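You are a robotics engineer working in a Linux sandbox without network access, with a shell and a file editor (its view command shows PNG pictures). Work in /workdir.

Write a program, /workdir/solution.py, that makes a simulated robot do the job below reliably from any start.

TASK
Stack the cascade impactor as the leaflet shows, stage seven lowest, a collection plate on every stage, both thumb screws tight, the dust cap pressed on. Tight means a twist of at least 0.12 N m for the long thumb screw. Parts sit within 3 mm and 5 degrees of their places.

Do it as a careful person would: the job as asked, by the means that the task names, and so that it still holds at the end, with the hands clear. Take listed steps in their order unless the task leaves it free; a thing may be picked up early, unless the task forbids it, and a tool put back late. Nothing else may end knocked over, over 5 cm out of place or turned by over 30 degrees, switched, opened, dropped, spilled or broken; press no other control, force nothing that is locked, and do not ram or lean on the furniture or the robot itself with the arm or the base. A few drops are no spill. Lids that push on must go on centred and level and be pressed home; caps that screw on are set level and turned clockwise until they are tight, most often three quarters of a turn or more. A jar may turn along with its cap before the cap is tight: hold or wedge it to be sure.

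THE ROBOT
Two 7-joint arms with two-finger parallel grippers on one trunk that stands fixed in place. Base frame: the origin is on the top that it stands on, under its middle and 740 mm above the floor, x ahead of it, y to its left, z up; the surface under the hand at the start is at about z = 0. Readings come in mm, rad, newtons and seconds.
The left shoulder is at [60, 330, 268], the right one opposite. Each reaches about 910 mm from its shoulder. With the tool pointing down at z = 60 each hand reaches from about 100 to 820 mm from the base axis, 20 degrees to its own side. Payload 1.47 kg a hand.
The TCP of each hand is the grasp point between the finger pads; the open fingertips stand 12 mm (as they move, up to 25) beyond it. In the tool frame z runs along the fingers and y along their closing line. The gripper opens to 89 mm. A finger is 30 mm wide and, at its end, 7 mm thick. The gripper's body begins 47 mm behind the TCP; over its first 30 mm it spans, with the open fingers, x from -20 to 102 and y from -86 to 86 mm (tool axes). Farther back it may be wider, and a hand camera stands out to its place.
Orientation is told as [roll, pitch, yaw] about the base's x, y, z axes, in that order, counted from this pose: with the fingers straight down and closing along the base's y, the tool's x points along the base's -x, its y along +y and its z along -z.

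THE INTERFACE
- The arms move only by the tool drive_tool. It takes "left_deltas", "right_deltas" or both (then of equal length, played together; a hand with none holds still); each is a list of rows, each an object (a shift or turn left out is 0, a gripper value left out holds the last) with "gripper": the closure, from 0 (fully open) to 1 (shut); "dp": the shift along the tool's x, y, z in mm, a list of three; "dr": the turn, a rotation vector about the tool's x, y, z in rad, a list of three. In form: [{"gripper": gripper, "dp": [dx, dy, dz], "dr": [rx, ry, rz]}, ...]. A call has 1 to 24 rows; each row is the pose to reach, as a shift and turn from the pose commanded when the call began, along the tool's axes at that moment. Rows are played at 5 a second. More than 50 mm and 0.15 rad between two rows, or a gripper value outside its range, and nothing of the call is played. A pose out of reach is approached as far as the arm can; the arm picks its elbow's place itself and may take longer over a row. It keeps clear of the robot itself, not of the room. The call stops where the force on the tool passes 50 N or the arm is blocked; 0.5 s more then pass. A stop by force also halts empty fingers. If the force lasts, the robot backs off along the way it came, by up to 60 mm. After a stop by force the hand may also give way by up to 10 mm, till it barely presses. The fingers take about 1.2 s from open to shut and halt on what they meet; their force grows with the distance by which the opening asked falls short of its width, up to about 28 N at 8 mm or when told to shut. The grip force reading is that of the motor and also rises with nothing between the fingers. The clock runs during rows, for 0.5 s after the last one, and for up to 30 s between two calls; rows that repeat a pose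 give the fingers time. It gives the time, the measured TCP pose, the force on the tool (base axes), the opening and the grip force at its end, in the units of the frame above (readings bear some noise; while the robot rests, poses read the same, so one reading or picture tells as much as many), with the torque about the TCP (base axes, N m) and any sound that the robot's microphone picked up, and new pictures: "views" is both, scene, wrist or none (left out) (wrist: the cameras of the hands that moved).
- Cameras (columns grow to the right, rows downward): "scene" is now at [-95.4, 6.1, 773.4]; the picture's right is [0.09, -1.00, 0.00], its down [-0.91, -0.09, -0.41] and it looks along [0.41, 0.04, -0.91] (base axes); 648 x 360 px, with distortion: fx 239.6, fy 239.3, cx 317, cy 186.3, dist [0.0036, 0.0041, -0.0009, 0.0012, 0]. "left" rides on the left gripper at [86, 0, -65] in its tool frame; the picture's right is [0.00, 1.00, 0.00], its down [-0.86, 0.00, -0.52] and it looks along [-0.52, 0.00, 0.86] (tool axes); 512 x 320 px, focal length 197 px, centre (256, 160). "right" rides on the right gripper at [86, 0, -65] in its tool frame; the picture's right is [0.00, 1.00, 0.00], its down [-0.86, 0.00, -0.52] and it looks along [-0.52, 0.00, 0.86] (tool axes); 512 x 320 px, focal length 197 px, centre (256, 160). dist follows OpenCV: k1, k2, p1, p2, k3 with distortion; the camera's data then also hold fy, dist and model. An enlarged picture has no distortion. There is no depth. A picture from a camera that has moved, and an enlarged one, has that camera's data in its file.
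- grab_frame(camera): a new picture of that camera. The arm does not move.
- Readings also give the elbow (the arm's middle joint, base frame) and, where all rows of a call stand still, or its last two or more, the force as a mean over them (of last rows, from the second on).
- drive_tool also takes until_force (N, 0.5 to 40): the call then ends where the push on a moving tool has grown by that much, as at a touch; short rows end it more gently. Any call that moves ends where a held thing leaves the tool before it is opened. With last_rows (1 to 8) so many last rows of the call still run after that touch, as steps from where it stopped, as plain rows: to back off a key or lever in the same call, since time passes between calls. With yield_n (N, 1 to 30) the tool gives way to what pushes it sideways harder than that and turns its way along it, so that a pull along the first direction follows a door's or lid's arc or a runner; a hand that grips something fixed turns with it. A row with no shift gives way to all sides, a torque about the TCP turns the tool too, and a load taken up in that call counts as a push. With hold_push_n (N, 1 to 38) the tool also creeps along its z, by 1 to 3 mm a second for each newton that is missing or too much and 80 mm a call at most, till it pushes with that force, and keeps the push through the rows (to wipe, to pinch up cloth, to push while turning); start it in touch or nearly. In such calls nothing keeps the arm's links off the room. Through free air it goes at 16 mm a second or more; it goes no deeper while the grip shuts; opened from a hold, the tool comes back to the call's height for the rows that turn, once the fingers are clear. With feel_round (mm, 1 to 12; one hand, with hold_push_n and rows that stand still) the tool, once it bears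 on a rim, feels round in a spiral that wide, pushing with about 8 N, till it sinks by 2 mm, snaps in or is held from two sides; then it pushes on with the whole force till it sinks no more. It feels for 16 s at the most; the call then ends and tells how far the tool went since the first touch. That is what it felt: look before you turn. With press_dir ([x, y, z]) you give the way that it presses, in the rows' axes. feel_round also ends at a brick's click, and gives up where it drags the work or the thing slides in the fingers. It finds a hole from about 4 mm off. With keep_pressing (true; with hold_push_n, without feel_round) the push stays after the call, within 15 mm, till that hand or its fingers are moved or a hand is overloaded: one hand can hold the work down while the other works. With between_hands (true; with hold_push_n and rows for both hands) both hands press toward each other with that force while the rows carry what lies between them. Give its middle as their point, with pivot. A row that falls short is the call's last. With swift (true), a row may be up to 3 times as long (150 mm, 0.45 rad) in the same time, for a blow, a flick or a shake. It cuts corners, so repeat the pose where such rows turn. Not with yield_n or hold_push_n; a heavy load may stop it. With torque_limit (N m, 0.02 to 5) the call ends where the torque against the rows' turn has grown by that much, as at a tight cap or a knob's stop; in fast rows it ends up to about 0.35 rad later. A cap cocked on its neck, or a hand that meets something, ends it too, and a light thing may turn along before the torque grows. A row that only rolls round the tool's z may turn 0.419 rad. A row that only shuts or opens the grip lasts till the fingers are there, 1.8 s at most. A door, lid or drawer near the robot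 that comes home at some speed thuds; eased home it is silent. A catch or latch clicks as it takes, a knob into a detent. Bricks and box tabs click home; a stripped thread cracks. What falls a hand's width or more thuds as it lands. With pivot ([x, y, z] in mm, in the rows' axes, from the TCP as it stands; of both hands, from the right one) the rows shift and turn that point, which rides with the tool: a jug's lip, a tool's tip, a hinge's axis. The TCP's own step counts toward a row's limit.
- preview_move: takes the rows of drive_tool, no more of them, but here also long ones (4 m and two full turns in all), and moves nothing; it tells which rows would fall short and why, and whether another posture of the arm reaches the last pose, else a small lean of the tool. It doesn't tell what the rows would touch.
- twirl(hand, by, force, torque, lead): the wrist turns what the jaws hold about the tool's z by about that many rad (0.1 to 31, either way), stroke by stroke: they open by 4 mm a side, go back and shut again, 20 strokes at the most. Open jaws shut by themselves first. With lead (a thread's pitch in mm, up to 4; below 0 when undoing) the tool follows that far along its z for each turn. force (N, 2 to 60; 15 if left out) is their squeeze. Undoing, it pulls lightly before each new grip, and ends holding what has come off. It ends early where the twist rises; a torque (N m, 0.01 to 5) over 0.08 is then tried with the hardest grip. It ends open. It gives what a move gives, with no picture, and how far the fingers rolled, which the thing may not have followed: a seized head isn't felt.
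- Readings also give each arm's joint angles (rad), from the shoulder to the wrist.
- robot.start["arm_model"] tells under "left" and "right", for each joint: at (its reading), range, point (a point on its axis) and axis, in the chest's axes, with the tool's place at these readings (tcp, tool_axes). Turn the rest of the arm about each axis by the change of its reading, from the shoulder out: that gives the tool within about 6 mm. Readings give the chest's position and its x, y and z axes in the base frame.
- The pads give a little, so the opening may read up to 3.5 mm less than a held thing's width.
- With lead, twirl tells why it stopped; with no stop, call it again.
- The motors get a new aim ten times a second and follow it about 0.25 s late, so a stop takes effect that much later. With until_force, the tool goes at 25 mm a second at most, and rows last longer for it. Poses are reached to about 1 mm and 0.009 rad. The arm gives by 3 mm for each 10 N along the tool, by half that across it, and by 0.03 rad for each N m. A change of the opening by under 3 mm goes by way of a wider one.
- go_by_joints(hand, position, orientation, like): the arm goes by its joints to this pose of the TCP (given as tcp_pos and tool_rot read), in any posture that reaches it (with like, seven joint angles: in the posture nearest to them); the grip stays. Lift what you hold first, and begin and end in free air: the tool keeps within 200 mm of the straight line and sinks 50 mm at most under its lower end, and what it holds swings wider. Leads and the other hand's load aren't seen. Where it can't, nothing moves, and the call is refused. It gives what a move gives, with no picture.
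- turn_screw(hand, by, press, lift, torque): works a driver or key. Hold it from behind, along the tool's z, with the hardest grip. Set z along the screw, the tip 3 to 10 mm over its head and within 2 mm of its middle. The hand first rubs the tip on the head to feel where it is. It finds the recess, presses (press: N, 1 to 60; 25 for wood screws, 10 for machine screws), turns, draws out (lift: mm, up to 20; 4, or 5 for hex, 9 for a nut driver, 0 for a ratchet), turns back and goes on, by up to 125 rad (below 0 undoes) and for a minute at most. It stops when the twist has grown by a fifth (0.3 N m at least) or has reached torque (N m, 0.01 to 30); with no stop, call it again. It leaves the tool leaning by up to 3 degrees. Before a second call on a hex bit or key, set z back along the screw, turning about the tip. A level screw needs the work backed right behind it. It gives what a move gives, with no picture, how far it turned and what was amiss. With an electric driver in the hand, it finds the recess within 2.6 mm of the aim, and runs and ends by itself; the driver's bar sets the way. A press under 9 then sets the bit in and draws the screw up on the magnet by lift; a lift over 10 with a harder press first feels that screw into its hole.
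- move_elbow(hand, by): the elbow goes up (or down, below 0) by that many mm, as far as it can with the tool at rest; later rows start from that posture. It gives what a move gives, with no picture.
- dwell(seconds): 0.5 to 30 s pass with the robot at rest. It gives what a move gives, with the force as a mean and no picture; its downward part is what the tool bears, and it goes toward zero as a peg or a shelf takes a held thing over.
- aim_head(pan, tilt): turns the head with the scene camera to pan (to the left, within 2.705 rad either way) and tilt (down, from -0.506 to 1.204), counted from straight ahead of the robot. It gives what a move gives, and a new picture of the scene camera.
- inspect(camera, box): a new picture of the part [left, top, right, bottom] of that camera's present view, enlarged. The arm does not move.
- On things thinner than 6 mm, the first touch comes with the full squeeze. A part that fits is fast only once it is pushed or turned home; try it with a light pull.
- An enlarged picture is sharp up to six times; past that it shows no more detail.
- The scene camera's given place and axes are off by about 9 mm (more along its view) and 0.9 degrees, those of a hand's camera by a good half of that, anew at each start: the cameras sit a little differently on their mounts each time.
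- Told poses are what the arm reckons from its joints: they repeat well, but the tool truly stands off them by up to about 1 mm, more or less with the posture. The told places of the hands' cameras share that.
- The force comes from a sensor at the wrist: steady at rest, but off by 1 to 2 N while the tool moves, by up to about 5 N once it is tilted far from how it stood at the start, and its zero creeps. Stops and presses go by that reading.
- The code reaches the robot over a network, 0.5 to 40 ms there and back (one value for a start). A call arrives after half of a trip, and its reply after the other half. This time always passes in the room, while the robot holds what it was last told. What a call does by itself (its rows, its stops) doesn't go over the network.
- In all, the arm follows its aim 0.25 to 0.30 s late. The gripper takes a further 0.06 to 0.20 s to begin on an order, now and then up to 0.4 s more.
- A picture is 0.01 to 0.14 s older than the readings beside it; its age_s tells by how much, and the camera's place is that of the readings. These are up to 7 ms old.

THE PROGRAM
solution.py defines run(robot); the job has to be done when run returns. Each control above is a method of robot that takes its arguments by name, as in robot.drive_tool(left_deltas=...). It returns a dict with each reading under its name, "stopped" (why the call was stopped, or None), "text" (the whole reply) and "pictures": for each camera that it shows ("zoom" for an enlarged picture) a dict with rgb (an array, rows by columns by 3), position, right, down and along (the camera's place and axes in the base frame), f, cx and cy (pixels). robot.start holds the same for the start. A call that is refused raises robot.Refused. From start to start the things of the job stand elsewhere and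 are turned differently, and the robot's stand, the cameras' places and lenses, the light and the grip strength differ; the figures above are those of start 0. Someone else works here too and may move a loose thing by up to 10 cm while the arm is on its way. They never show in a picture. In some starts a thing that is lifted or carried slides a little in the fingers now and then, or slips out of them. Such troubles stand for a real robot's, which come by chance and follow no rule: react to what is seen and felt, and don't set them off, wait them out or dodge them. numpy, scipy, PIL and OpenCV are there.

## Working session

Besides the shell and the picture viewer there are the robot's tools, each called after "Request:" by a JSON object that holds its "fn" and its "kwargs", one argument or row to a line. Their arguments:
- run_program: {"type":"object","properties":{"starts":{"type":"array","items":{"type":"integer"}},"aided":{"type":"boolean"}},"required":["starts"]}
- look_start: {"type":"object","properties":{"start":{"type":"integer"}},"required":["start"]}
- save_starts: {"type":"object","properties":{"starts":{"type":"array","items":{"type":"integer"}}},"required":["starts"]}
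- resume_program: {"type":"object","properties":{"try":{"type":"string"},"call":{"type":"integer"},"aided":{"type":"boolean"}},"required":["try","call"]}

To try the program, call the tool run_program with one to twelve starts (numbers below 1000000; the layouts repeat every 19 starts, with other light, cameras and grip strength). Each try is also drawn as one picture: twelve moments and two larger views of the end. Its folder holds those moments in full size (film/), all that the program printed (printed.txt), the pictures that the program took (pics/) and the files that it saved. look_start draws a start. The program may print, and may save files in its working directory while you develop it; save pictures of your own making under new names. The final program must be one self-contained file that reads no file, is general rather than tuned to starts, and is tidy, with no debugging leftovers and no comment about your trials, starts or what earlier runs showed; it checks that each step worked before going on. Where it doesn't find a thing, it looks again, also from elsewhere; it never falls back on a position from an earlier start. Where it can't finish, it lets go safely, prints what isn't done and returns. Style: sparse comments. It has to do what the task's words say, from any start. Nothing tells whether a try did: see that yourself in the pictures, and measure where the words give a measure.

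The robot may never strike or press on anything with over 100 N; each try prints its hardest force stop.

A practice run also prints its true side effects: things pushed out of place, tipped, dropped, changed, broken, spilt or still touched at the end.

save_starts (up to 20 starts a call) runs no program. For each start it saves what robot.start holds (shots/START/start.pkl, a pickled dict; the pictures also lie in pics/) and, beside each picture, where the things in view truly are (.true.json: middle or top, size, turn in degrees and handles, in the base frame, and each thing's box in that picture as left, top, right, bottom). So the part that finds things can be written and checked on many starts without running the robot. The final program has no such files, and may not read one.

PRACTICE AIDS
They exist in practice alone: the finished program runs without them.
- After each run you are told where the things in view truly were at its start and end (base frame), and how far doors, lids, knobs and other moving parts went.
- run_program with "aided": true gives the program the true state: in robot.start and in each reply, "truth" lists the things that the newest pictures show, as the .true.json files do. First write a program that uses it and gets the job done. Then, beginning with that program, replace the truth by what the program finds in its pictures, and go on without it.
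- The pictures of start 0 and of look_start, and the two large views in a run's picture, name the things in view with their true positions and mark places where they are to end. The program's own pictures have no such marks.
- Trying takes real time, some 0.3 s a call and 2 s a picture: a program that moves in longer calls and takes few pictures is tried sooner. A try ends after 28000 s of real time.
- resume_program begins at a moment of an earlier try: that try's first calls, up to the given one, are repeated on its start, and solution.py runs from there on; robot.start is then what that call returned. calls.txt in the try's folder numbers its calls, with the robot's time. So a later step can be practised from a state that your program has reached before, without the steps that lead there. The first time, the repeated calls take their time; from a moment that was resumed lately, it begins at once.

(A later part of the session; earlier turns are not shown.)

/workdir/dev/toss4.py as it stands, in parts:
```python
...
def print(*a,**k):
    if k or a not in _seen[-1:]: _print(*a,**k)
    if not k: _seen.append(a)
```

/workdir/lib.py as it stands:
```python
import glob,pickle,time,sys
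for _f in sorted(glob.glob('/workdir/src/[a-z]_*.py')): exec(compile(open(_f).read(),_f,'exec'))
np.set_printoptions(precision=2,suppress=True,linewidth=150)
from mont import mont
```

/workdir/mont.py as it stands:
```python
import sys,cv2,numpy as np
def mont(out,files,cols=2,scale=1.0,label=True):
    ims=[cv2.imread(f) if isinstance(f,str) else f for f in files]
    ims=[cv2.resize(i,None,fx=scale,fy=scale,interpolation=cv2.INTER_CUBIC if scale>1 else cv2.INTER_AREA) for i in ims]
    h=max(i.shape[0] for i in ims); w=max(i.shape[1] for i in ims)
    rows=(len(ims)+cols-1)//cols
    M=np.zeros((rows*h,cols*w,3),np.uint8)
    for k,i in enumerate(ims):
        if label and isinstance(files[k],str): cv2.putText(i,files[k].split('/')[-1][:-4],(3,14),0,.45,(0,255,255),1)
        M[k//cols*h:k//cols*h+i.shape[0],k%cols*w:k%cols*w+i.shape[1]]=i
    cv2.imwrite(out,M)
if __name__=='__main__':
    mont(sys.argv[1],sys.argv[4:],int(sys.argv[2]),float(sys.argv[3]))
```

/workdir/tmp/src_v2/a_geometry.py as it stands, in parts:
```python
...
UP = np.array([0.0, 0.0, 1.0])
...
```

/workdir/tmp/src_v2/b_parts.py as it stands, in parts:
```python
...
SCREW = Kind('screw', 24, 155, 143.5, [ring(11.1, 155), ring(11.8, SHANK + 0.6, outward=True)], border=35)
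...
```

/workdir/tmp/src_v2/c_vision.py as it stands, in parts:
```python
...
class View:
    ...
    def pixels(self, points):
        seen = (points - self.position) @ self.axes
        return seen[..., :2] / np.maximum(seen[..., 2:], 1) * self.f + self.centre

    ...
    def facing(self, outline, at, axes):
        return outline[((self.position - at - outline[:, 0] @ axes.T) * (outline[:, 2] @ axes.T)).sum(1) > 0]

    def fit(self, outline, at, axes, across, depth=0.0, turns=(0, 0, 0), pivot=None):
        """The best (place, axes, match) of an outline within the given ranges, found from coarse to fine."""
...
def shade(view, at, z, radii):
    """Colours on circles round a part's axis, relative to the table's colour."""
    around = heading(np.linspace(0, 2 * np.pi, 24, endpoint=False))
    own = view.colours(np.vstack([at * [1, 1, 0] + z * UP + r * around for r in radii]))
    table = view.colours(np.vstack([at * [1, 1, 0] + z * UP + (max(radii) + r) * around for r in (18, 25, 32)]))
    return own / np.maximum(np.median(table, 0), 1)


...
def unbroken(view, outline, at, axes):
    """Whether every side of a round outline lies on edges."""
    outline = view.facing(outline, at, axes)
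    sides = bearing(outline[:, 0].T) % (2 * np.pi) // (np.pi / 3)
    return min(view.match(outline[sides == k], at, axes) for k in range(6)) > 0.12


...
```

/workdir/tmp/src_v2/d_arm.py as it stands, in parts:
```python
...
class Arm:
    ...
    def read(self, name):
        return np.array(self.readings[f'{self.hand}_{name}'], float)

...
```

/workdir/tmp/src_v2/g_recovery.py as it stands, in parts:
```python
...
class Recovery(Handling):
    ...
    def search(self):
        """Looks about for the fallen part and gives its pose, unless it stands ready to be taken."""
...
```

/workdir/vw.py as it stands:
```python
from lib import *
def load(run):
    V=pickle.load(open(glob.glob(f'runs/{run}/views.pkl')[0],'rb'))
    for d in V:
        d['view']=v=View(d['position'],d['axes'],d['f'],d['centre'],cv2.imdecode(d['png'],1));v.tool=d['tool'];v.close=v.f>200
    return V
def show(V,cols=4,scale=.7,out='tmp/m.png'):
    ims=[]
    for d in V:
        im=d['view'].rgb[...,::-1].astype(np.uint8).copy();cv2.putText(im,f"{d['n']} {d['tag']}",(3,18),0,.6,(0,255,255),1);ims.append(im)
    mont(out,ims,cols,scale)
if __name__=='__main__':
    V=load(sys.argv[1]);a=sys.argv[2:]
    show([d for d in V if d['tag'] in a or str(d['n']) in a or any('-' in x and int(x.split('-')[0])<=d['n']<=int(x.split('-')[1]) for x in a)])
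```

```bash
cd /workdir; for s in runs/037_start*; do echo "== $s: $(grep -E '^[0-9]+ (knob|tight)' $s/debug.txt | sed -E 's/\[ *-?[0-9.]+( +-?[0-9.]+){6} *\]//; s/array//; s/([0-9]\.[0-9]{2})[0-9]+/\1/g; s/ +/ /g' | tr '\n' ';')"; done; OMP_NUM_THREADS=1 python3 - <<'E'
from vw import *
L=[]
for r in ('037_start222','037_start224','037_start227'):
    L+=[d for d in load(r) if d['tag']=='reach_knob']
show(L,5,.6)
E
```

```text
== runs/037_start221: 596 knob left [397.14 234.26 71. ] (([395.83, 234.54, 71. ]), 0.61) ;658 knob left [286.12 186.45 71. ] (([285.78, 186.84, 71. ]), 0.50) ;694 knob right [285.78 186.84 65.65] (([285.74, 186.46, 65.65]), 0.51) ;710 tight True 10.2 proud -0.55;715 knob left [395.83 234.54 65.65] (([395.82, 234.55, 65.65]), 0.66) ;731 tight True 10.2 proud 0.15;
== runs/037_start222: 550 knob right [ 375.92 -270.23 71. ] (([ 376.06, -271.18, 71. ]), 0.58) ;646 knob left [ 296.84 -181.91 71. ] (([ 300.12, -180.61, 71. ]), 0.55) ;679 knob left [ 300.12 -180.61 65.65] None ;716 tight False 45.9 proud 0.75;728 knob left [ 298.48 -181.59 66.05] (([ 293.95, -182.07, 66.05]), 0.59) ;741 tight True 5.1 proud -0.05;747 knob right [ 369.81 -275.84 65.65] (([ 369.13, -274.58, 65.65]), 0.58) ;765 tight True 10.2 proud -0.25;
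== runs/037_start223: 573 knob right [ 344.87 -354.35 71. ] (([ 344.34, -354.57, 71. ]), 0.61) ;639 knob right [ 224.84 -346.58 71. ] (([ 224.6 , -346.58, 71. ]), 0.55) ;674 knob right [ 224.6 -346.58 65.65] (([ 224.12, -346.58, 65.65]), 0.52) ;693 tight True 15.3 proud 0.05;698 knob right [ 344.34 -354.57 65.65] (([ 344.19, -354.47, 65.65]), 0.58) ;714 tight True 10.2 proud -0.05;
== runs/037_start224: 624 knob left [211.83 -7.4 71. ] None ;692 knob left [211.48 112.12 71. ] (([213.27, 111.49, 71. ]), 0.51) ;725 knob left [213.27 111.49 65.65] None ;762 tight False 45.9 proud 2.55;773 knob left [213.27 111.49 67.85] (([208.36, 112.35, 67.85]), 0.57) ;792 tight True 15.3 proud -0.05;798 knob left [211.83 -7.4 65.65] None ;814 tight True 10.2 proud 0.35;
== runs/037_start225: 642 knob right [276.28 166.13 71. ] (([276.77, 165.48, 71. ]), 0.65) ;713 knob right [190.26 82.56 71. ] (([190.5 , 82.08, 71. ]), 0.59) ;746 knob right [190.5 82.08 65.65] (([190.29, 81.91, 65.65]), 0.60) ;759 tight True 5.1 proud 0.05;765 knob right [276.77 165.48 65.65] (([276.54, 165.21, 65.65]), 0.68) ;782 tight True 5.1 proud -0.45;
== runs/037_start226: 742 knob left [220.93 362. 71. ] (([220.53, 361.95, 71. ]), 0.58) ;807 knob left [213.49 243.34 71. ] (([215.04, 242.23, 71. ]), 0.59) ;840 knob left [215.04 242.23 65.65] (([214.41, 242.64, 65.65]), 0.54) ;859 tight True 15.3 proud -0.65;864 knob left [220.53 361.95 65.65] (([222.06, 360.8 , 65.65]), 0.59) ;883 tight True 13.8 proud -0.05;
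== runs/037_start227: 661 knob right [ 389.98 -369.87 71. ] (([ 391.23, -369.99, 71. ]), 0.53) ;731 knob right [ 317.04 -275.33 71. ] (([ 318.58, -275.53, 71. ]), 0.53) ;764 knob right [ 318.58 -275.53 65.65] None ;801 tight False 45.9 proud 2.45;812 knob right [ 297.58 -271.17 67.75] (([ 294.13, -271.27, 67.75]), 0.58) ;834 tight True 20.4 proud -0.25;839 knob right [ 382.78 -354.48 65.65] None ;873 tight True 40.8 proud -0.35;
== runs/037_start228: 593 knob right [320. 191.61 71. ] (([319.38, 191.62, 71. ]), 0.65) ;673 knob left [227.36 115.94 71. ] (([225.91, 116.13, 71. ]), 0.55) ;706 knob left [225.91 116.13 65.65] (([225.44, 116.31, 65.65]), 0.55) ;722 tight True 10.2 proud 0.15;727 knob right [319.38 191.62 65.65] (([319.5 , 190.77, 65.65]), 0.69) ;743 tight True 10.2 proud -0.35;
== runs/037_start229: 611 knob left [239.77 108.81 71. ] (([240.02, 109.36, 71. ]), 0.60) ;691 knob left [154.62 193.49 71. ] (([154.11, 193.71, 71. ]), 0.53) ;724 knob left [154.11 193.71 65.65] (([153.82, 193.95, 65.65]), 0.52) ;743 tight True 15.0 proud -0.05;748 knob left [240.02 109.36 65.65] (([239.76, 109.82, 65.65]), 0.55) ;768 tight True 10.2 proud -0.45;
== runs/037_start230: 589 knob left [409.89 410.39 71. ] (([408.51, 409.21, 71. ]), 0.60) ;654 knob left [328.82 321.32 71. ] (([327.33, 320.82, 71. ]), 0.44) ;687 knob left [327.33 320.82 65.65] (([326.97, 320.12, 65.65]), 0.50) ;703 tight True 10.2 proud -0.05;708 knob left [408.51 409.21 65.65] (([408.4 , 408.78, 65.65]), 0.57) ;724 tight True 10.2 proud -0.05;
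== runs/037_start231: 594 knob left [198.25 181.44 71. ] (([198.64, 181.94, 71. ]), 0.48) ;670 knob right [135.31 81.38 71. ] (([135.82, 80.79, 71. ]), 0.51) ;703 knob right [135.82 80.79 65.65] (([135.72, 80.64, 65.65]), 0.56) ;716 tight True 5.1 proud -0.45;722 knob right [198.64 181.94 65.65] (([199.16, 181.81, 65.65]), 0.47) ;742 tight True 10.8 proud 0.35;
== runs/037_start232: 600 knob right [296.91 212.05 71. ] (([295.71, 211.47, 71. ]), 0.64) ;666 knob left [219.47 120.33 71. ] (([218.92, 119.9 , 71. ]), 0.58) ;700 knob right [218.92 119.9 65.65] (([218.49, 119.25, 65.65]), 0.52) ;716 tight True 10.2 proud 0.35;722 knob right [295.71 211.47 65.65] (([296.03, 211.46, 65.65]), 0.68) ;738 tight True 10.2 proud 0.25;
```

View /workdir/tmp/m.png

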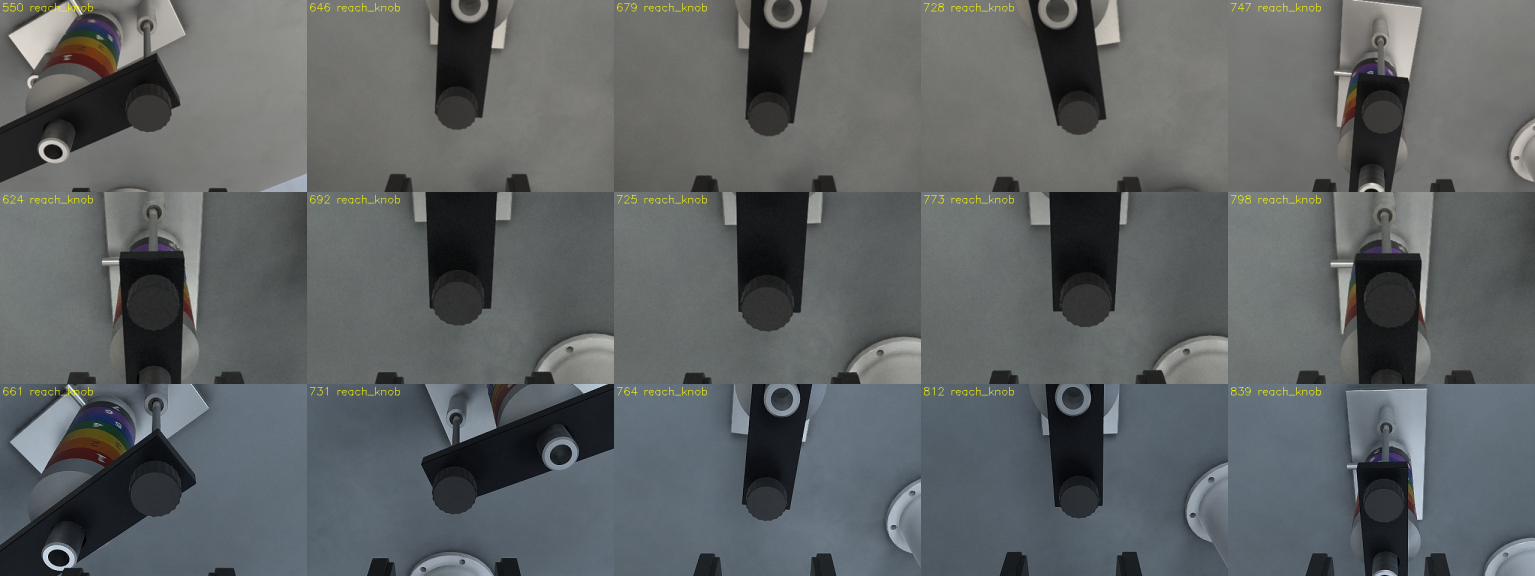

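```bash
cd /workdir; cat src/b_parts.py src/c_vision.py
```

```text
# ---------------------------------------------------------------- the parts
# An outline is an array of edge points, each with its place, its direction and the way that it faces.

def ring(radius, z, at=0.0, outward=False):
    out = heading(np.linspace(0, 2 * np.pi, int(2.5 * radius) + 16, endpoint=False) + radius)
    return np.stack([radius * out + [at, 0, z], np.cross(UP, out), out if outward else 0 * out + UP], 1)


def line(a, b, facing=UP, pitch=3.0):
    points = np.linspace(a, b, int(norm(np.subtract(b, a)) / pitch) + 3)[1:-1]
    return np.stack([points, 0 * points + unit(np.subtract(b, a)), 0 * points + facing], 1)


def rectangle(a, b, z, outward=False, pitch=3.0):
    corners = np.array([[a, b, z], [-a, b, z], [-a, -b, z], [a, -b, z], [a, b, z]], float)
    return np.vstack([line(p, q, np.cross(unit(q - p), UP) if outward else UP, pitch)
                      for p, q in zip(corners, corners[1:])])


def spigot(z):
    return np.vstack([ring(27.9, z), ring(21.1, z + 4), ring(23, z + 4), ring(24, z + 3.3), ring(20.2, z + 3.3)])


class Kind:
    def __init__(self, name, width, height, bite, outline, length=None, border=4):
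        self.name, self.width, self.height, self.length = name, width, height, length or width
        self.bite = bite  # height of the fingertips over the part's foot
        self.size = max(width, height)
        self.border = border  # round the part in a close-up; a fluted knob looks round only from afar
        self.outline = np.vstack(outline)

    @property
    def waist(self):
        """The height of the middle of a turned part's widest band."""
        r, z = SECTIONS[self].T
        return z[r == r.max()].mean()

    def spheres(self, up):
        if self is SCREW:
            tip = waist_height(self, up) * UP - self.waist * up
            return beads(tip + 4 * up, tip + SHANK * up, 4, 12)
        if self is YOKE:
            return np.c_[grid(np.linspace(-68, 68, 7), [-10, 0, 10], [6]), np.full(21, 6)]
        rim = (self.width / 2 - 5) * heading(np.arange(8) * np.pi / 4)
        return np.c_[np.vstack([rim, np.zeros(3)]) + 5 * UP, np.full(9, 5)]


SEAT_HEIGHT, STAGE_PITCH, LUG_HEIGHT, CONE_SHOULDER = 34.0, 18.0, 2.0, 32.0
POST_SPAN, POST_HEIGHT, SHANK, STAND_FLOOR, STAND_HEIGHT = 60.0, 75.0, 143.0, 8.0, 60.0
THREAD_PITCH = 1.0
STAGE_ORDER = ['black', 'purple', 'blue', 'green', 'yellow', 'orange', 'red']
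HUES = {'red': 0, 'orange': 24, 'yellow': 48, 'green': 138, 'blue': 218, 'purple': 272}

POSTS = np.vstack([ring(r, z, s * POST_SPAN) for s in (1, -1) for r, z in ((8.9, 75), (5.9, 75), (3.15, 72))])
BASE = Kind('base', 90, 75, 16, [spigot(SEAT_HEIGHT), POSTS, rectangle(85, 45, 12, pitch=5)], 170)
STAGE = Kind('stage', 56, 22, 3.5, [spigot(STAGE_PITCH), ring(28, 0.6, outward=True)])
PLATE = Kind('plate', 39, 10, 3.5, [ring(19.6, 10), ring(17.2, 10), ring(19.4, 0.5, outward=True)])
FILTER = Kind('filter', 39, 10, 3.5, [ring(19.6, 10), ring(19.4, 0.5, outward=True)])
CONE = Kind('cone', 56, 62, 3.5, [ring(27.9, 18), ring(15, 32), ring(8.9, 60.8), ring(8, 62), ring(5.4, 62),
                                  ring(28, 0.6, outward=True)])
YOKE = Kind('yoke', 32, 11, 2.5, [rectangle(74, 16, 11), rectangle(74, 16, 0, True), ring(9.8, 11),
                                  ring(3.8, 11, POST_SPAN), ring(3.8, 11, -POST_SPAN)], 148)
SCREW = Kind('screw', 24, 155, 143.5, [ring(11.1, 155), ring(11.8, SHANK + 0.6, outward=True)], border=35)
CAP = Kind('cap', 24, 15.4, 4, [ring(10.4, 15.4), ring(11.9, 14), ring(11.9, 0.3, outward=True)])
POST = Kind('post', 18, POST_HEIGHT, 20, [ring(8.9, POST_HEIGHT)])
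ROD = Kind('shank', 5, 12, 1.5, [rectangle(55, 2.4, 7)], 110)
FOOTPRINT = np.vstack([POSTS, rectangle(85, 45, 12)])
TUBE_TOP = np.vstack([ring(8.9, -1.2), ring(8, 0), ring(5.4, 0)])
YOKE_HOLE = np.vstack([ring(3.8, 0), ring(3.8, -YOKE.height, outward=True) * [[1], [1], [-1]]])
SCREW_TIP = np.vstack([line((0, s * r, a), (0, s * r, b), (-1, 0, 0), 2)
                       for s in (1, -1) for r, a, b in ((3, 0, 14), (2.4, 18, 40))]
                      + [ring(3, 0, outward=True), ring(2.4, 14, outward=True)] * 2)

# (radius, height) round the sections of the turned parts: up the outside and back through the inside
SECTIONS = {kind: np.array(section, float) for kind, section in {
    STAGE: [(28, 0), (28, 18), (24, 18), (23.8, 22), (20.4, 22), (20.2, 18), (0, 18), (0, 14), (24.8, 14), (24.8, 0)],
    CONE: [(28, 0), (28, 18), (15, 32), (9, 32), (9, 62), (5.4, 62), (0, 14), (24.8, 14), (24.8, 0)],
    PLATE: [(19.5, 0), (19.5, 10), (17.2, 10), (17.2, 3), (0, 3), (0, 0)],
    FILTER: [(19.5, 0), (19.5, 10), (0, 10), (0, 0)],
    CAP: [(11.9, 0), (11.9, 14), (10.4, 15.4), (0, 15.4), (0, 11), (9.3, 11), (9.3, 0)],
    SCREW: [(2.6, 0), (2.6, SHANK), (11.7, SHANK), (11.7, 155), (0, 155), (0, 0)],
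}.items()}


def waist_height(kind, up):
    """How high a turned part's waist is when it rests on the table with its axis pointing this way."""
    r, z = SECTIONS[kind].T
    return np.max(r * norm(up[:2]) + (kind.waist - z) * up[2])


class Thing:
    """A part on the table, by the middle of its foot."""

    def __init__(self, kind, at, yaw=0.0, colour=None, score=0.0):
        self.kind, self.at, self.yaw, self.colour, self.score = kind, np.array(at, float), yaw, colour, score
        self.rough = self.relayed = False
        self.filter_votes = {FILTER: 1, PLATE: -1}.get(kind, 0)

    @property
    def name(self):
        return f'{self.colour} {self.kind.name}' if self.colour else self.kind.name

    def blocks(self):
        at, kind = self.at, self.kind
        grown = 8.0 if self.rough and kind.height > 70 else 0.0
        if kind is BASE:
            posts = [block(at + s * POST_SPAN * heading(self.yaw), POST_HEIGHT, 9 + grown) for s in (1, -1)]
            return posts + [block(at, 12, grown, (85, 45), self.yaw), block(at, SEAT_HEIGHT + 4, 28 + grown),
                            block(at, 27, 4 + grown, (0, 46), self.yaw)]
        if kind is YOKE:
            return [block(at, at[2] + kind.height, grown, (74, 16), self.yaw)]
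        if kind is CONE:
            return [block(at, at[2] + top, radius) for top, radius in ((19, 28), (26, 22), (32, 15), (62, 9))]
        return [block(at, at[2] + kind.height, kind.width / 2 + grown)]

    def resembles(self, other):
        return self.name == other.name or {self.kind, other.kind} == {PLATE, FILTER}

    def outranks(self, earlier):
        """Whether this sighting is to be believed over an earlier one at the same place."""
        if self.resembles(earlier):
            return earlier.rough or not self.rough
        weight, earlier_weight = (t.score * t.kind.length * (0.6 if t.rough else 1) for t in (self, earlier))
        return weight > earlier_weight


def overlap(a, b, margin=-8.0):
    small, large = sorted((a, b), key=lambda thing: thing.kind.length)
    return block_distance(small.at * [1, 1, 0] - 20 * UP, large.blocks()) < small.kind.width / 2 + margin


# ---------------------------------------------------------------- pictures

def edge_field(image):
    """Edge strength relative to the local contrast, as a vector at twice the angle of the edge's normal."""
    smooth = cv2.GaussianBlur(image, (0, 0), 0.8)
    gx, gy = cv2.Sobel(smooth, -1, 1, 0) / 8, cv2.Sobel(smooth, -1, 0, 1) / 8
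    xx, yy, xy = (gx * gx).sum(2), (gy * gy).sum(2), (gx * gy).sum(2)
    energy = xx + yy
    scale = cv2.dilate(energy, np.ones((5, 5))) + 4 * np.median(energy[::3, ::3]) + 0.3
    return np.dstack([(xx - yy) / scale, 2 * xy / scale])


def without_shadows(field):
    levels = (127.5 + 127 * field).astype(np.uint8)
    return field + 1 - np.dstack([cv2.medianBlur(part, 13) for part in cv2.split(levels)]) / np.float32(127)


def lookup(image, uv, border=cv2.BORDER_CONSTANT):
    flat = np.clip(uv, -9999, 9999).astype(np.float32).reshape(-1, uv.shape[-2], 2)
    values = cv2.remap(image, flat, None, cv2.INTER_LINEAR, borderMode=border)
    return values.reshape(uv.shape[:-1] + image.shape[2:])


def distinct(ranked, spacing, count):
    kept = []
    while len(ranked) and len(kept) < count:
        kept.append(ranked[0])
        ranked = ranked[norm(ranked - ranked[0]) > spacing]
    return np.array(kept)


class View:
    def __init__(self, position, axes, f, centre, rgb):
        self.position, self.axes, self.f, self.centre = position, axes, f, np.array(centre)
        self.rgb = np.asarray(rgb, np.float32)
        self.size = np.array(self.rgb.shape[1::-1])
        self.fields = {}
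        self.told = self.tool = None
        self.close = False

    @classmethod
    def of(cls, picture):
        rgb, f, centre = picture['rgb'], picture['f'], (picture['cx'] - 0.5, picture['cy'] - 0.5)
        if 'dist' in picture:
            lens = np.array([[f, 0, centre[0]], [0, f, centre[1]], [0, 0, 1]])
            rgb = cv2.undistort(np.ascontiguousarray(rgb), lens, np.array(picture['dist'], float))
        axes = spin(rotvec(np.stack([picture[k] for k in ('right', 'down', 'along')], 1)))
        return cls(np.array(picture['position'], float), axes, f, centre, rgb)

    def pixels(self, points):
        seen = (points - self.position) @ self.axes
        return seen[..., :2] / np.maximum(seen[..., 2:], 1) * self.f + self.centre

    def on_plane(self, uv, z):
        rays = np.insert((uv - self.centre) / self.f, 2, 1, -1) @ self.axes.T
        return self.position + rays * (z - self.position[2]) / np.minimum(rays[..., 2:], -0.05)

    def frames(self, points):
        uv = self.pixels(points)
        return np.all((uv > 1) & (uv < self.size - 2), -1)

    def grain(self, points):
        """The stretch of the table that a pixel covers."""
        steps = np.stack([self.pixels(points + e) - self.pixels(points) for e in np.eye(3)[:2]], -1)
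        return np.maximum(np.abs(np.linalg.det(steps)), 1e-6) ** -0.5

    def colours(self, points):
        return lookup(self.rgb, self.pixels(points), cv2.BORDER_REPLICATE)

    def edges(self, blur=0):
        if not self.fields:
            self.fields[0] = without_shadows(edge_field(self.rgb)) if self.close else edge_field(self.rgb)
        if blur not in self.fields:
            self.fields[blur] = cv2.GaussianBlur(self.fields[0], (0, 0), blur)
        return self.fields[blur]

    def match(self, outline, at, axes, blur=0):
        """How well an outline lies on edges, from about 0 to 1, for one pose or many."""
        seen_axes = (axes.swapaxes(-1, -2) @ self.axes).astype(np.float32)
        outline = outline.astype(np.float32)
        points = outline[:, 0] @ seen_axes + ((at - self.position) @ self.axes).astype(np.float32)[..., None, :]
        ways = outline[:, 1] @ seen_axes
        flat = points[..., :2] / np.maximum(points[..., 2:], 1)
        dx, dy = np.moveaxis(ways[..., :2] - flat * ways[..., 2:], -1, 0)
        field = lookup(self.edges(blur), flat * self.f + self.centre.astype(np.float32))
        along = (field[..., 0] * (dy * dy - dx * dx) - 2 * field[..., 1] * dx * dy) / (dx * dx + dy * dy + 1e-9)
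        return along.mean(-1)

    def facing(self, outline, at, axes):
        return outline[((self.position - at - outline[:, 0] @ axes.T) * (outline[:, 2] @ axes.T)).sum(1) > 0]

    def fit(self, outline, at, axes, across, depth=0.0, turns=(0, 0, 0), pivot=None):
        """The best (place, axes, match) of an outline within the given ranges, found from coarse to fine."""
        outline = self.facing(outline, at, axes)
        pivot = np.median(outline[:, 0, 2]) * UP if pivot is None else pivot
        ranges = np.r_[np.broadcast_to(across, 2), depth, turns]
        free = np.flatnonzero(ranges)

        def poses(values):
            x = np.zeros((len(values), 6))
            x[:, free] = values
            middle = at + axes @ pivot + x[:, :2] @ axes[:, :2].T
            rays = self.position - middle
            turned = axes @ spin(x[:, 3:])
            return middle + rays * x[:, 2:3] / (rays @ axes[:, 2:]) - turned @ pivot, turned

        places, turned = poses(np.vstack([np.zeros(len(free)), np.eye(len(free)) * 1e-3]))
        uv = self.pixels(places[:, None] + outline[:, 0] @ turned.transpose(0, 2, 1))
        per_pixel = np.minimum(1e-3 / np.maximum(norm(uv[1:] - uv[0]).max(1), 1e-9), ranges[free])
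        step = 1.0
        while np.prod(2 * np.round(ranges[free] / per_pixel / step) + 1) > 2500:
            step *= 1.2
        tried = grid(*[np.arange(-n, n + 1) for n in np.round(ranges[free] / per_pixel / step)]) * step
        around = grid(*[[-1, 0, 1]] * len(free))
        around = around[np.abs(around).sum(1) <= 2]
        while True:
            scores = self.match(outline[::2] if step > 2 else outline, *poses(tried * per_pixel), int(step / 1.7))
            best = distinct(tried[np.argsort(-scores)[:300]], 1.5 * max(step, 1), 14 if step > 0.7 else 3)
            if step < 0.1:
                place, turned = poses(best[:1] * per_pixel)
                return place[0], turned[0], float(scores.max())
            step *= 0.7
            tried = (best[:, None] + around * step).reshape(-1, len(free))
            tried = np.clip(tried, -ranges[free] / per_pixel, ranges[free] / per_pixel)


# ---------------------------------------------------------------- finding things

def shade(view, at, z, radii):
    """Colours on circles round a part's axis, relative to the table's colour."""
    around = heading(np.linspace(0, 2 * np.pi, 24, endpoint=False))
    own = view.colours(np.vstack([at * [1, 1, 0] + z * UP + r * around for r in radii]))
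    table = view.colours(np.vstack([at * [1, 1, 0] + z * UP + (max(radii) + r) * around for r in (18, 25, 32)]))
    return own / np.maximum(np.median(table, 0), 1)


def colour_name(shades):
    hue, saturation, value = cv2.cvtColor(np.median(shades, 0).reshape(1, 1, 3), cv2.COLOR_RGB2HSV)[0, 0]
    if saturation > 0.33 and saturation * value > 0.2:
        return min(HUES, key=lambda name: abs(wrap(hue - HUES[name], 360)))
    return 'black' if value < 0.55 else 'grey'


def unbroken(view, outline, at, axes):
    """Whether every side of a round outline lies on edges."""
    outline = view.facing(outline, at, axes)
    sides = bearing(outline[:, 0].T) % (2 * np.pi) // (np.pi / 3)
    return min(view.match(outline[sides == k], at, axes) for k in range(6)) > 0.12


def examine(view, kind, at, across, depth=0.0, yaw=None):
    """The thing with the shape of this kind that stands near a place, or None."""
    sweep = {BASE: np.pi / 2 if yaw is None else 0.1, YOKE: 0.1}.get(kind, 0)
    if kind in (PLATE, FILTER):
        foot, _, score = view.fit(FILTER.outline, at, np.eye(3), across, depth)
        face = shade(view, foot, foot[2] + 10, (5, 10, 14, 16)).mean(1)
        kind = FILTER if score > 0.48 and face.mean() > 1.25 and face.std() < 0.07 * face.mean() else PLATE
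    at, axes, score = view.fit(kind.outline, at, turn(2, yaw or 0.0), across, depth, (0, 0, sweep))
    colour, right = None, False
    if kind is STAGE:
        colour = colour_name(shade(view, at, at[2] + 20, (19, 22, 25)))
        right = colour != 'grey' and score > 0.25
    elif kind in (PLATE, FILTER):
        right = score > 0.3 and colour_name(shade(view, at, at[2] + 10, (5, 10, 18))) == 'grey'
    elif kind is CAP:
        right = score > 0.42 and colour_name(shade(view, at, at[2] + 15, (3, 7))) == 'red'
    elif kind is SCREW:
        face = shade(view, at, at[2] + 155, (2, 5, 8)).mean(1)
        least_score, lightest, most_grain = (0.33, 1.1, 0.16) if view.close else (0.42, 0.7, 0.07)
        right = score > least_score and face.mean() < lightest and face.std() < most_grain * face.mean()
    elif kind is CONE:
        bore = shade(view, at, at[2] + 62, (1, 2.5)).mean()
        right = score > 0.27 and bore < 0.8 and colour_name(shade(view, at, at[2] + 24, (20, 24))) == 'grey'
    elif kind is BASE:
        right = score > 0.29 and view.match(POSTS, at, axes) > 0.15
    elif kind is YOKE:
        right = score > 0.35
    if right and (kind in (CONE, BASE, YOKE) or unbroken(view, kind.outline, at, axes)):
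        return Thing(kind, at, bearing(axes[:, 0]), colour, score)
    return None


def ring_peaks(field, radius):
    """Pixels round which edges form a circle of this radius, the clearest first."""
    v, u = np.mgrid[-int(radius) - 3:int(radius) + 4, -int(radius) - 3:int(radius) + 4]
    band = np.exp(-0.5 * ((np.hypot(u, v) - radius) / 0.7) ** 2)
    angle = 2 * np.arctan2(v, u)
    response = sum(cv2.filter2D(field[..., k], -1, band * wave(angle) / band.sum())
                   for k, wave in enumerate((np.cos, np.sin)))
    peaks = np.argwhere((response > 0.17) & (response == cv2.dilate(response, np.ones((13, 13)))))
    return peaks[np.argsort(-response[tuple(peaks.T)])]


def legible(view, points, zoom=1):
    steep = apart(points, view.position) < 1.45 * view.position[2]
    return view.frames(points) & (view.grain(points) < 2.1 * zoom) & steep


def bare(view, at, radius):
    """Whether the table shows no edge round a place."""
    steps = np.arange(-radius, radius + 0.1, 1.5)
    patch = grid(steps, steps, [0.0]).reshape(len(steps), len(steps), 3)
    grey = cv2.GaussianBlur(np.log(view.colours(at * [1, 1, 0] + patch) + 10), (0, 0), 1)
    contrast = np.abs(grey - cv2.GaussianBlur(grey, (0, 0), 3)).max(2)
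    return np.percentile(contrast[norm(patch) < radius], 98) < 0.03


def detect(view, in_sight, depth):
    """All parts that a picture shows; in_sight tells which points it can show at all."""
    cells = grid(np.arange(-330, 880, 30.0), np.arange(-930, 931, 30.0), [0.0])
    cells = cells[legible(view, cells)]
    if len(cells) < 4:
        return []
    pitch = float(np.clip(np.median(view.grain(cells)), 0.9, 1.4))
    xs, ys = (np.arange(cells[:, k].min() - 45, cells[:, k].max() + 45, pitch) for k in (0, 1))
    ground = grid(xs, ys, [0.0]).reshape(len(xs), len(ys), 3)
    flat = view.colours(ground)
    field = edge_field(flat) * view.frames(ground)[..., None]
    guesses = []
    for kinds, radius, z in (([STAGE, CONE], 28, 18), ([STAGE], 22, 22), ([PLATE], 19.3, 10), ([CAP], 11.5, 14),
                             ([BASE], 22, 38), ([BASE], 28, 34), ([SCREW], 11.7, 163)):
        shrink = 1 - z / view.position[2]
        if shrink < 0.3:
            continue
        tops = view.position + (ground[tuple(ring_peaks(field, radius / shrink / pitch).T)] - view.position) * shrink
        for top in tops[in_sight(tops)][:25]:
            colour = colour_name(shade(view, top, z, (0.4 * radius, 0.75 * radius)))
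            suits = {STAGE: colour != 'grey', CAP: colour == 'red', SCREW: shade(view, top, z, (3, 7)).mean() < 0.7}
            foot = top * [1, 1, 0]
            guesses += [(kind, foot + STAND_FLOOR * UP * (kind is SCREW), None) for kind in kinds
                        if suits.get(kind, colour == 'grey')]
    brightness = cv2.GaussianBlur(flat.max(2), (0, 0), 1)
    table = cv2.resize(cv2.medianBlur(brightness[::6, ::6].astype(np.uint8), 25), brightness.shape[::-1])
    for blob in cv2.findContours((brightness < 0.6 * table).astype(np.uint8), cv2.RETR_LIST, cv2.CHAIN_APPROX_NONE)[0]:
        middle, (a, b), angle = cv2.minAreaRect(ground[blob[:, 0, 1], blob[:, 0, 0], :2].astype(np.float32))
        if 135 < max(a, b) < 175 and 26 < min(a, b) < 58:
            at = view.position + (np.r_[middle, 0] - view.position) * (1 - 5.5 / view.position[2])
            if in_sight(at[None])[0]:
                guesses.append((YOKE, at * [1, 1, 0], np.radians(angle + 90 * (b > a))))
    found = []
    for kind, at, yaw in guesses:
        if not any(thing.kind is kind and apart(thing.at, at) < 8 for thing in found):
            thing = examine(view, kind, at, 6, depth, yaw)
            if thing:
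                top = thing.at + (at[2] + kind.height / 2) * UP if kind is not SCREW else thing.at + kind.height * UP
                level = view.on_plane(view.pixels(top), top[2] - thing.at[2] + at[2])
                thing.at = np.r_[level[:2], at[2]]
                found.append(thing)
    kept = []
    for thing in sorted(found, key=lambda t: -t.score * t.kind.width):
        if not any(overlap(thing, other) for other in kept):
            kept.append(thing)
    return [thing for thing in kept
            if view.frames(thing.at + thing.kind.outline[:, 0] @ turn(2, thing.yaw).T).mean() > 0.95]


@cache
def contour(kind, beside, above):
    """The edges of a turned part that show from a point beside its axis, along its x, and above its foot."""
    section = SECTIONS[kind]
    edges = [ring(r, z) for r, z in section if r]
    for (r, z), (next_r, next_z) in zip(section, section[1:]):
        grazed = r + (next_r - r) / (next_z - z) * (above - z) if next_z > z else np.inf
        if abs(grazed) < beside:
            edges += [line(r * out + z * UP, next_r * out + next_z * UP, pitch=2)
                      for out in heading(np.arccos(grazed / beside) * np.array([1, -1]))]
    edges = np.vstack(edges)
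    rays = edges[:, :1] + unit([beside, 0, above] - edges[:, :1]) * np.arange(1.5, 60, 1.5)[:, None]
    solid = cv2.fillPoly(np.zeros((640, 120), np.uint8), [(4 * section + [0, 4]).astype(np.int32)], 1)
    inside = lookup(cv2.erode(solid, None), np.stack([4 * norm(rays[..., :2]), 4 * rays[..., 2] + 4], -1))
    return edges[~inside.any(1) & (edges[:, 0, 2] > kind.waist - 50)]


def support(views, kind, waists, ups, blur):
    """How much of the edges in the views a turned part explains, for poses that lie close together."""
    feet, total = waists - kind.waist * ups, 0
    for view in views:
        eye = view.position - feet.mean(0)
        across = unit(np.cross(ups, eye))
        axes = np.stack([np.cross(across, ups), across, ups], -1)
        outline = contour(kind, *np.round(eye @ axes[0], -1)[::2])
        match = view.match(outline[::1 + int(blur)], feet, axes, int(blur * view.f / norm(eye)))
        total += np.sqrt(np.maximum(match, 0) * np.sqrt(len(outline) / (5 * kind.width)))
    return (total / len(views)) ** 2 * (1 + 0.07 * ups[:, 2])


def tumbled(views, kind, at, others):
    """The best (support, waist, axis) of a turned part that lies anyhow near a place, but not at the other waists."""
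    def best(waists, ups, blur):
        scores = support(views, kind, waists, ups, blur) * np.all(norm(waists[:, None] - others) > 12, 1)
        scores /= 1 + (apart(waists, at) / 80) ** 2
        return np.c_[scores, waists, ups + 0 * waists][scores.argmax()]

    step = 0.1 if kind is SCREW else np.pi / 11
    tilts = [1.3, 1.5, 1.7] if kind is SCREW else np.arange(7 if kind is FILTER else 12) * step
    attitudes = [np.sin(tilt) * heading(way) + np.cos(tilt) * UP for tilt in tilts
                 for way in np.linspace(0, 2 * np.pi, int(2 * np.pi * np.sin(tilt) / step) + 1, endpoint=False)]
    places = at * [1, 1, 0] + grid(*[np.arange(-36, 37, 3.0)] * 2, [0, 10, 21])
    guesses = np.array([best(places + waist_height(kind, up) * UP, up[None], 1.6) for up in attitudes])
    poses = distinct(guesses[np.argsort(-guesses[:, 0])] * [1, 1, 1, 1, 30, 30, 30], 13, 20)
    chance = np.random.default_rng(0)
    for pose, spread in product(poses, 2.5 * 0.8 ** np.arange(12)):
        shifts, turns = np.insert(chance.normal(0, spread, (2, 120, 3)), 0, 0, 1)
        pose[:] = best(pose[1:4] + shifts, unit(unit(pose[4:]) + 2 * turns / min(kind.size, 80)), spread / 2)
    DEBUG('poses', *[(round(p[0], 2), int(np.degrees(np.arccos(p[6])))) for p in poses[np.argsort(-poses[:, 0])[:8]]])
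    pose = poses[poses[:, 0].argmax()]
    return pose[0], pose[1:4], pose[4:]


def hollow(views, at):
    """Whether the cap shows its dark inside."""
    inside, rim = (np.mean([shade(view, at, CAP.height, radii) for view in views]) for radii in ((4, 7), (10.3,)))
    return inside < 0.8 * rim


def has_colour(view, at, thing):
    colour = thing.colour or {CAP: 'red', SCREW: 'black'}.get(thing.kind, 'grey')
    return colour_name(shade(view, at, at[2], (2, 4, 12))[:48]) == colour


def strays(view, thing, near, in_the_open):
    """Where something of a fallen part's size and colour lies on the open table, the likeliest place first."""
    uv = grid(*[np.arange(0, n, 4) + 1.5 for n in view.size])
    ground, spots = view.on_plane(uv, 0), view.on_plane(uv, thing.kind.width / 3)
    shown = legible(view, ground)
    shown[shown] = in_the_open(ground[shown])
    mask = cv2.resize(shown.reshape(view.size // 4).T.astype(np.float32), tuple(view.size.tolist()))
    strong = view.edges(1) * (mask * (norm(view.edges(1)) > 0.45))[..., None]
    # unlike a shadow or the table's rim, a part has edges that run in all directions
    spread = thing.kind.width / 3 * view.f / view.position[2]
    clutter = cv2.GaussianBlur(norm(strong), (0, 0), spread) - norm(cv2.GaussianBlur(strong, (0, 0), spread))
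    clutter = clutter[2::4, 2::4].T.ravel() * shown * spread
    likely = np.argsort(-clutter / (apart(spots, near) + 200))[:1000]
    spots = spots[likely[clutter[likely] > 0.25]]
    return distinct(spots[[has_colour(view, at, thing) for at in spots]], 45, 3)


LEAFLET_HALF_WIDTH, LEAFLET_RUN, LEAFLET_HEIGHT, LEAFLET_FOOT, TABLE_DEPTH = 210.0, 140.0, 264.0, 190.0, 900.0


def find_leaflet(view):
    """The middle of the leaflet's front edge and the bearing in which it leans back, or None."""
    def sheet(across, up):
        return np.stack(np.broadcast_arrays(up * LEAFLET_RUN, across * LEAFLET_HALF_WIDTH, up * LEAFLET_HEIGHT), -1)

    grey = np.log(view.rgb.mean(2) + 10)
    ink = np.minimum(cv2.morphologyEx(grey, cv2.MORPH_BLACKHAT, np.ones((7, 7))), 0.3)
    ink = cv2.GaussianBlur(ink, (0, 0), 3)
    inside = sheet(*grid(np.linspace(-0.85, 0.85, 7), np.linspace(0.1, 0.8, 5)).T)
    beside = sheet(*np.vstack([grid([-1.2, 1.2], [0.1, 0.4, 0.8]), grid([-0.7, 0, 0.7], [-0.1, 1.15])]).T)
    places = grid(np.arange(150, 800, 15.0), np.arange(-550, 550, 15.0), [0.0])
    corners = sheet(np.array([-1, 1, 1, -1, -1]), np.array([0, 0, 1, 1, 0]))
    outline = np.vstack([line(a, b, (-1, 0, 0.5), 8) for a, b in zip(corners, corners[1:])])
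    fits = []
    for yaw in np.arange(-1.4, 1.41, 0.1):
        on, off = (lookup(ink, view.pixels(places[:, None] + points @ turn(2, yaw).T)) for points in (inside, beside))
        printed = np.sqrt(on).mean(1) - 0.5 * np.sqrt(off).mean(1)
        fits.append(view.fit(outline, places[printed.argmax()], turn(2, yaw), 70, 0, (0, 0, 0.08)))

    def merit(fit):
        paper, table = (lookup(grey, view.pixels(fit[0] + sheet(*np.vstack([
            grid(np.linspace(-1, 1, 20), [-out]), grid([-1 - out, 1 + out], np.linspace(0, 0.5, 8))]).T) @ fit[1].T))
            for out in (-0.02, 0.04))
        return fit[2] + np.clip(paper - table, 0, 0.25).mean()

    fits = sorted(fits, key=merit)[-8:]
    at, axes, score = max(fits + [view.fit(outline, *fit[:2], 25, 30, (0, 0, 0.12)) for fit in fits], key=merit)
    return (view.on_plane(view.pixels(at), 0), bearing(axes[:, 0])) if score > 0.22 else None


def leaflet_blocks(at, yaw, margin=8.0):
    fronts = np.arange(8) / 8 * LEAFLET_RUN
    return [block(at + (front + LEAFLET_FOOT) / 2 * heading(yaw), (k + 1) / 8 * LEAFLET_HEIGHT, margin,
                  ((LEAFLET_FOOT - front) / 2, LEAFLET_HALF_WIDTH + 10), yaw) for k, front in enumerate(fronts)]


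def find_wall(view, at, yaw):
    """A point and the bearing of the wall, from the dark ledge at the table's back behind the leaflet."""
    grey = np.log(view.rgb.mean(2) + 10)
    along = np.r_[-700:-250:15, 250:700:15][:, None]
    best = []
    for angle in yaw + np.arange(-0.22, 0.221, 0.015):
        for distance in np.arange(200, 400, 5.0):
            ledge = at + distance * heading(angle) + along * heading(angle + np.pi / 2)
            front, dark, back = (lookup(grey, view.pixels(ledge + d * heading(angle)), cv2.BORDER_REPLICATE)
                                 for d in (-25, 0, 55))
            best.append((np.clip(np.minimum(front, back) - dark, 0, 0.3).mean(), distance, angle))
    score, distance, angle = max(best)
    if score < 0.04:
        distance, angle = 220, yaw
    return at + (distance + 10) * heading(angle), angle
```

```bash
cd /workdir; cat lib.py | head -30; cat > t52.py <<'E'
from vw import *
import re
def knobs(r):
    V=[d for d in load(r) if d['tag']=='reach_knob'];T=open(f'runs/{r}/debug.txt').read()
    for d in V:
        m=re.search(rf"^{d['n']} knob \w+ \[([^\]]*)\]",T,re.M)
        if m: d['at']=np.array(m.group(1).split(),float);d['run']=r;yield d
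if __name__=='__main__':
    ims=[]
    for r in ('037_start222','037_start224','037_start227'):
        for d in knobs(r):
            v=d['view'];at,ax,s=v.fit(SCREW.outline,d['at'],np.eye(3),10)
            face=shade(v,at,at[2]+155,(2,5,8)).mean(1)
            print(r,d['n'],(at-d['at']).round(1),round(s,2),face.mean().round(2),(face.std()/face.mean()).round(3),unbroken(v,SCREW.outline,at,ax),int(v.f))
            c=v.pixels(at+155*UP).round().astype(int);K=3
            im=cv2.resize(np.clip(v.rgb*2,0,255)[c[1]-55:c[1]+45,c[0]-50:c[0]+50,::-1].astype(np.uint8),None,fx=K,fy=K,interpolation=cv2.INTER_CUBIC)
            for p in v.pixels(at+v.facing(SCREW.outline,at,ax)[:,0]): cv2.circle(im,tuple(((p-c+[50.5,55.5])*K).astype(int).tolist()),1,(0,255,0),-1)
            ims.append(im)
    mont('tmp/m.png',ims,5,1)
E
OMP_NUM_THREADS=1 python3 t52.py
```

```text
import glob,pickle,time,sys
for _f in sorted(glob.glob('/workdir/src/[a-z]_*.py')): exec(compile(open(_f).read(),_f,'exec'))
np.set_printoptions(precision=2,suppress=True,linewidth=150)
from mont import mont
037_start222 550 [ 0.1 -1.   0. ] 0.58 0.47 0.012 True 583
037_start222 646 [3.3 1.3 0. ] 0.56 0.47 0.023 True 513
037_start222 679 [-1.3  1.6  0. ] 0.39 0.48 0.021 False 512
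037_start222 728 [-4.5 -0.5  0. ] 0.6 0.46 0.025 True 525
037_start222 747 [-0.7  1.3  0. ] 0.58 0.51 0.013 True 517
037_start224 624 [0.3 1.6 0. ] 0.32 0.42 0.041 True 682
037_start224 692 [ 1.8 -0.6  0. ] 0.52 0.49 0.034 True 682
037_start224 725 [1.  1.2 0. ] 0.31 0.48 0.035 False 678
037_start224 773 [-4.9  0.9  0. ] 0.58 0.51 0.033 True 677
037_start224 798 [-3.7  0.7  0. ] 0.32 0.44 0.043 True 678
037_start227 661 [ 1.2 -0.1  0. ] 0.53 0.5 0.024 True 708
037_start227 731 [ 1.5 -0.2  0. ] 0.54 0.48 0.021 True 600
037_start227 764 [-1.1  2.7  0. ] 0.4 0.5 0.023 False 539
037_start227 812 [-3.5 -0.1  0. ] 0.58 0.5 0.027 True 539
037_start227 839 [-3.3  2.5  0. ] 0.38 0.54 0.022 False 543
```

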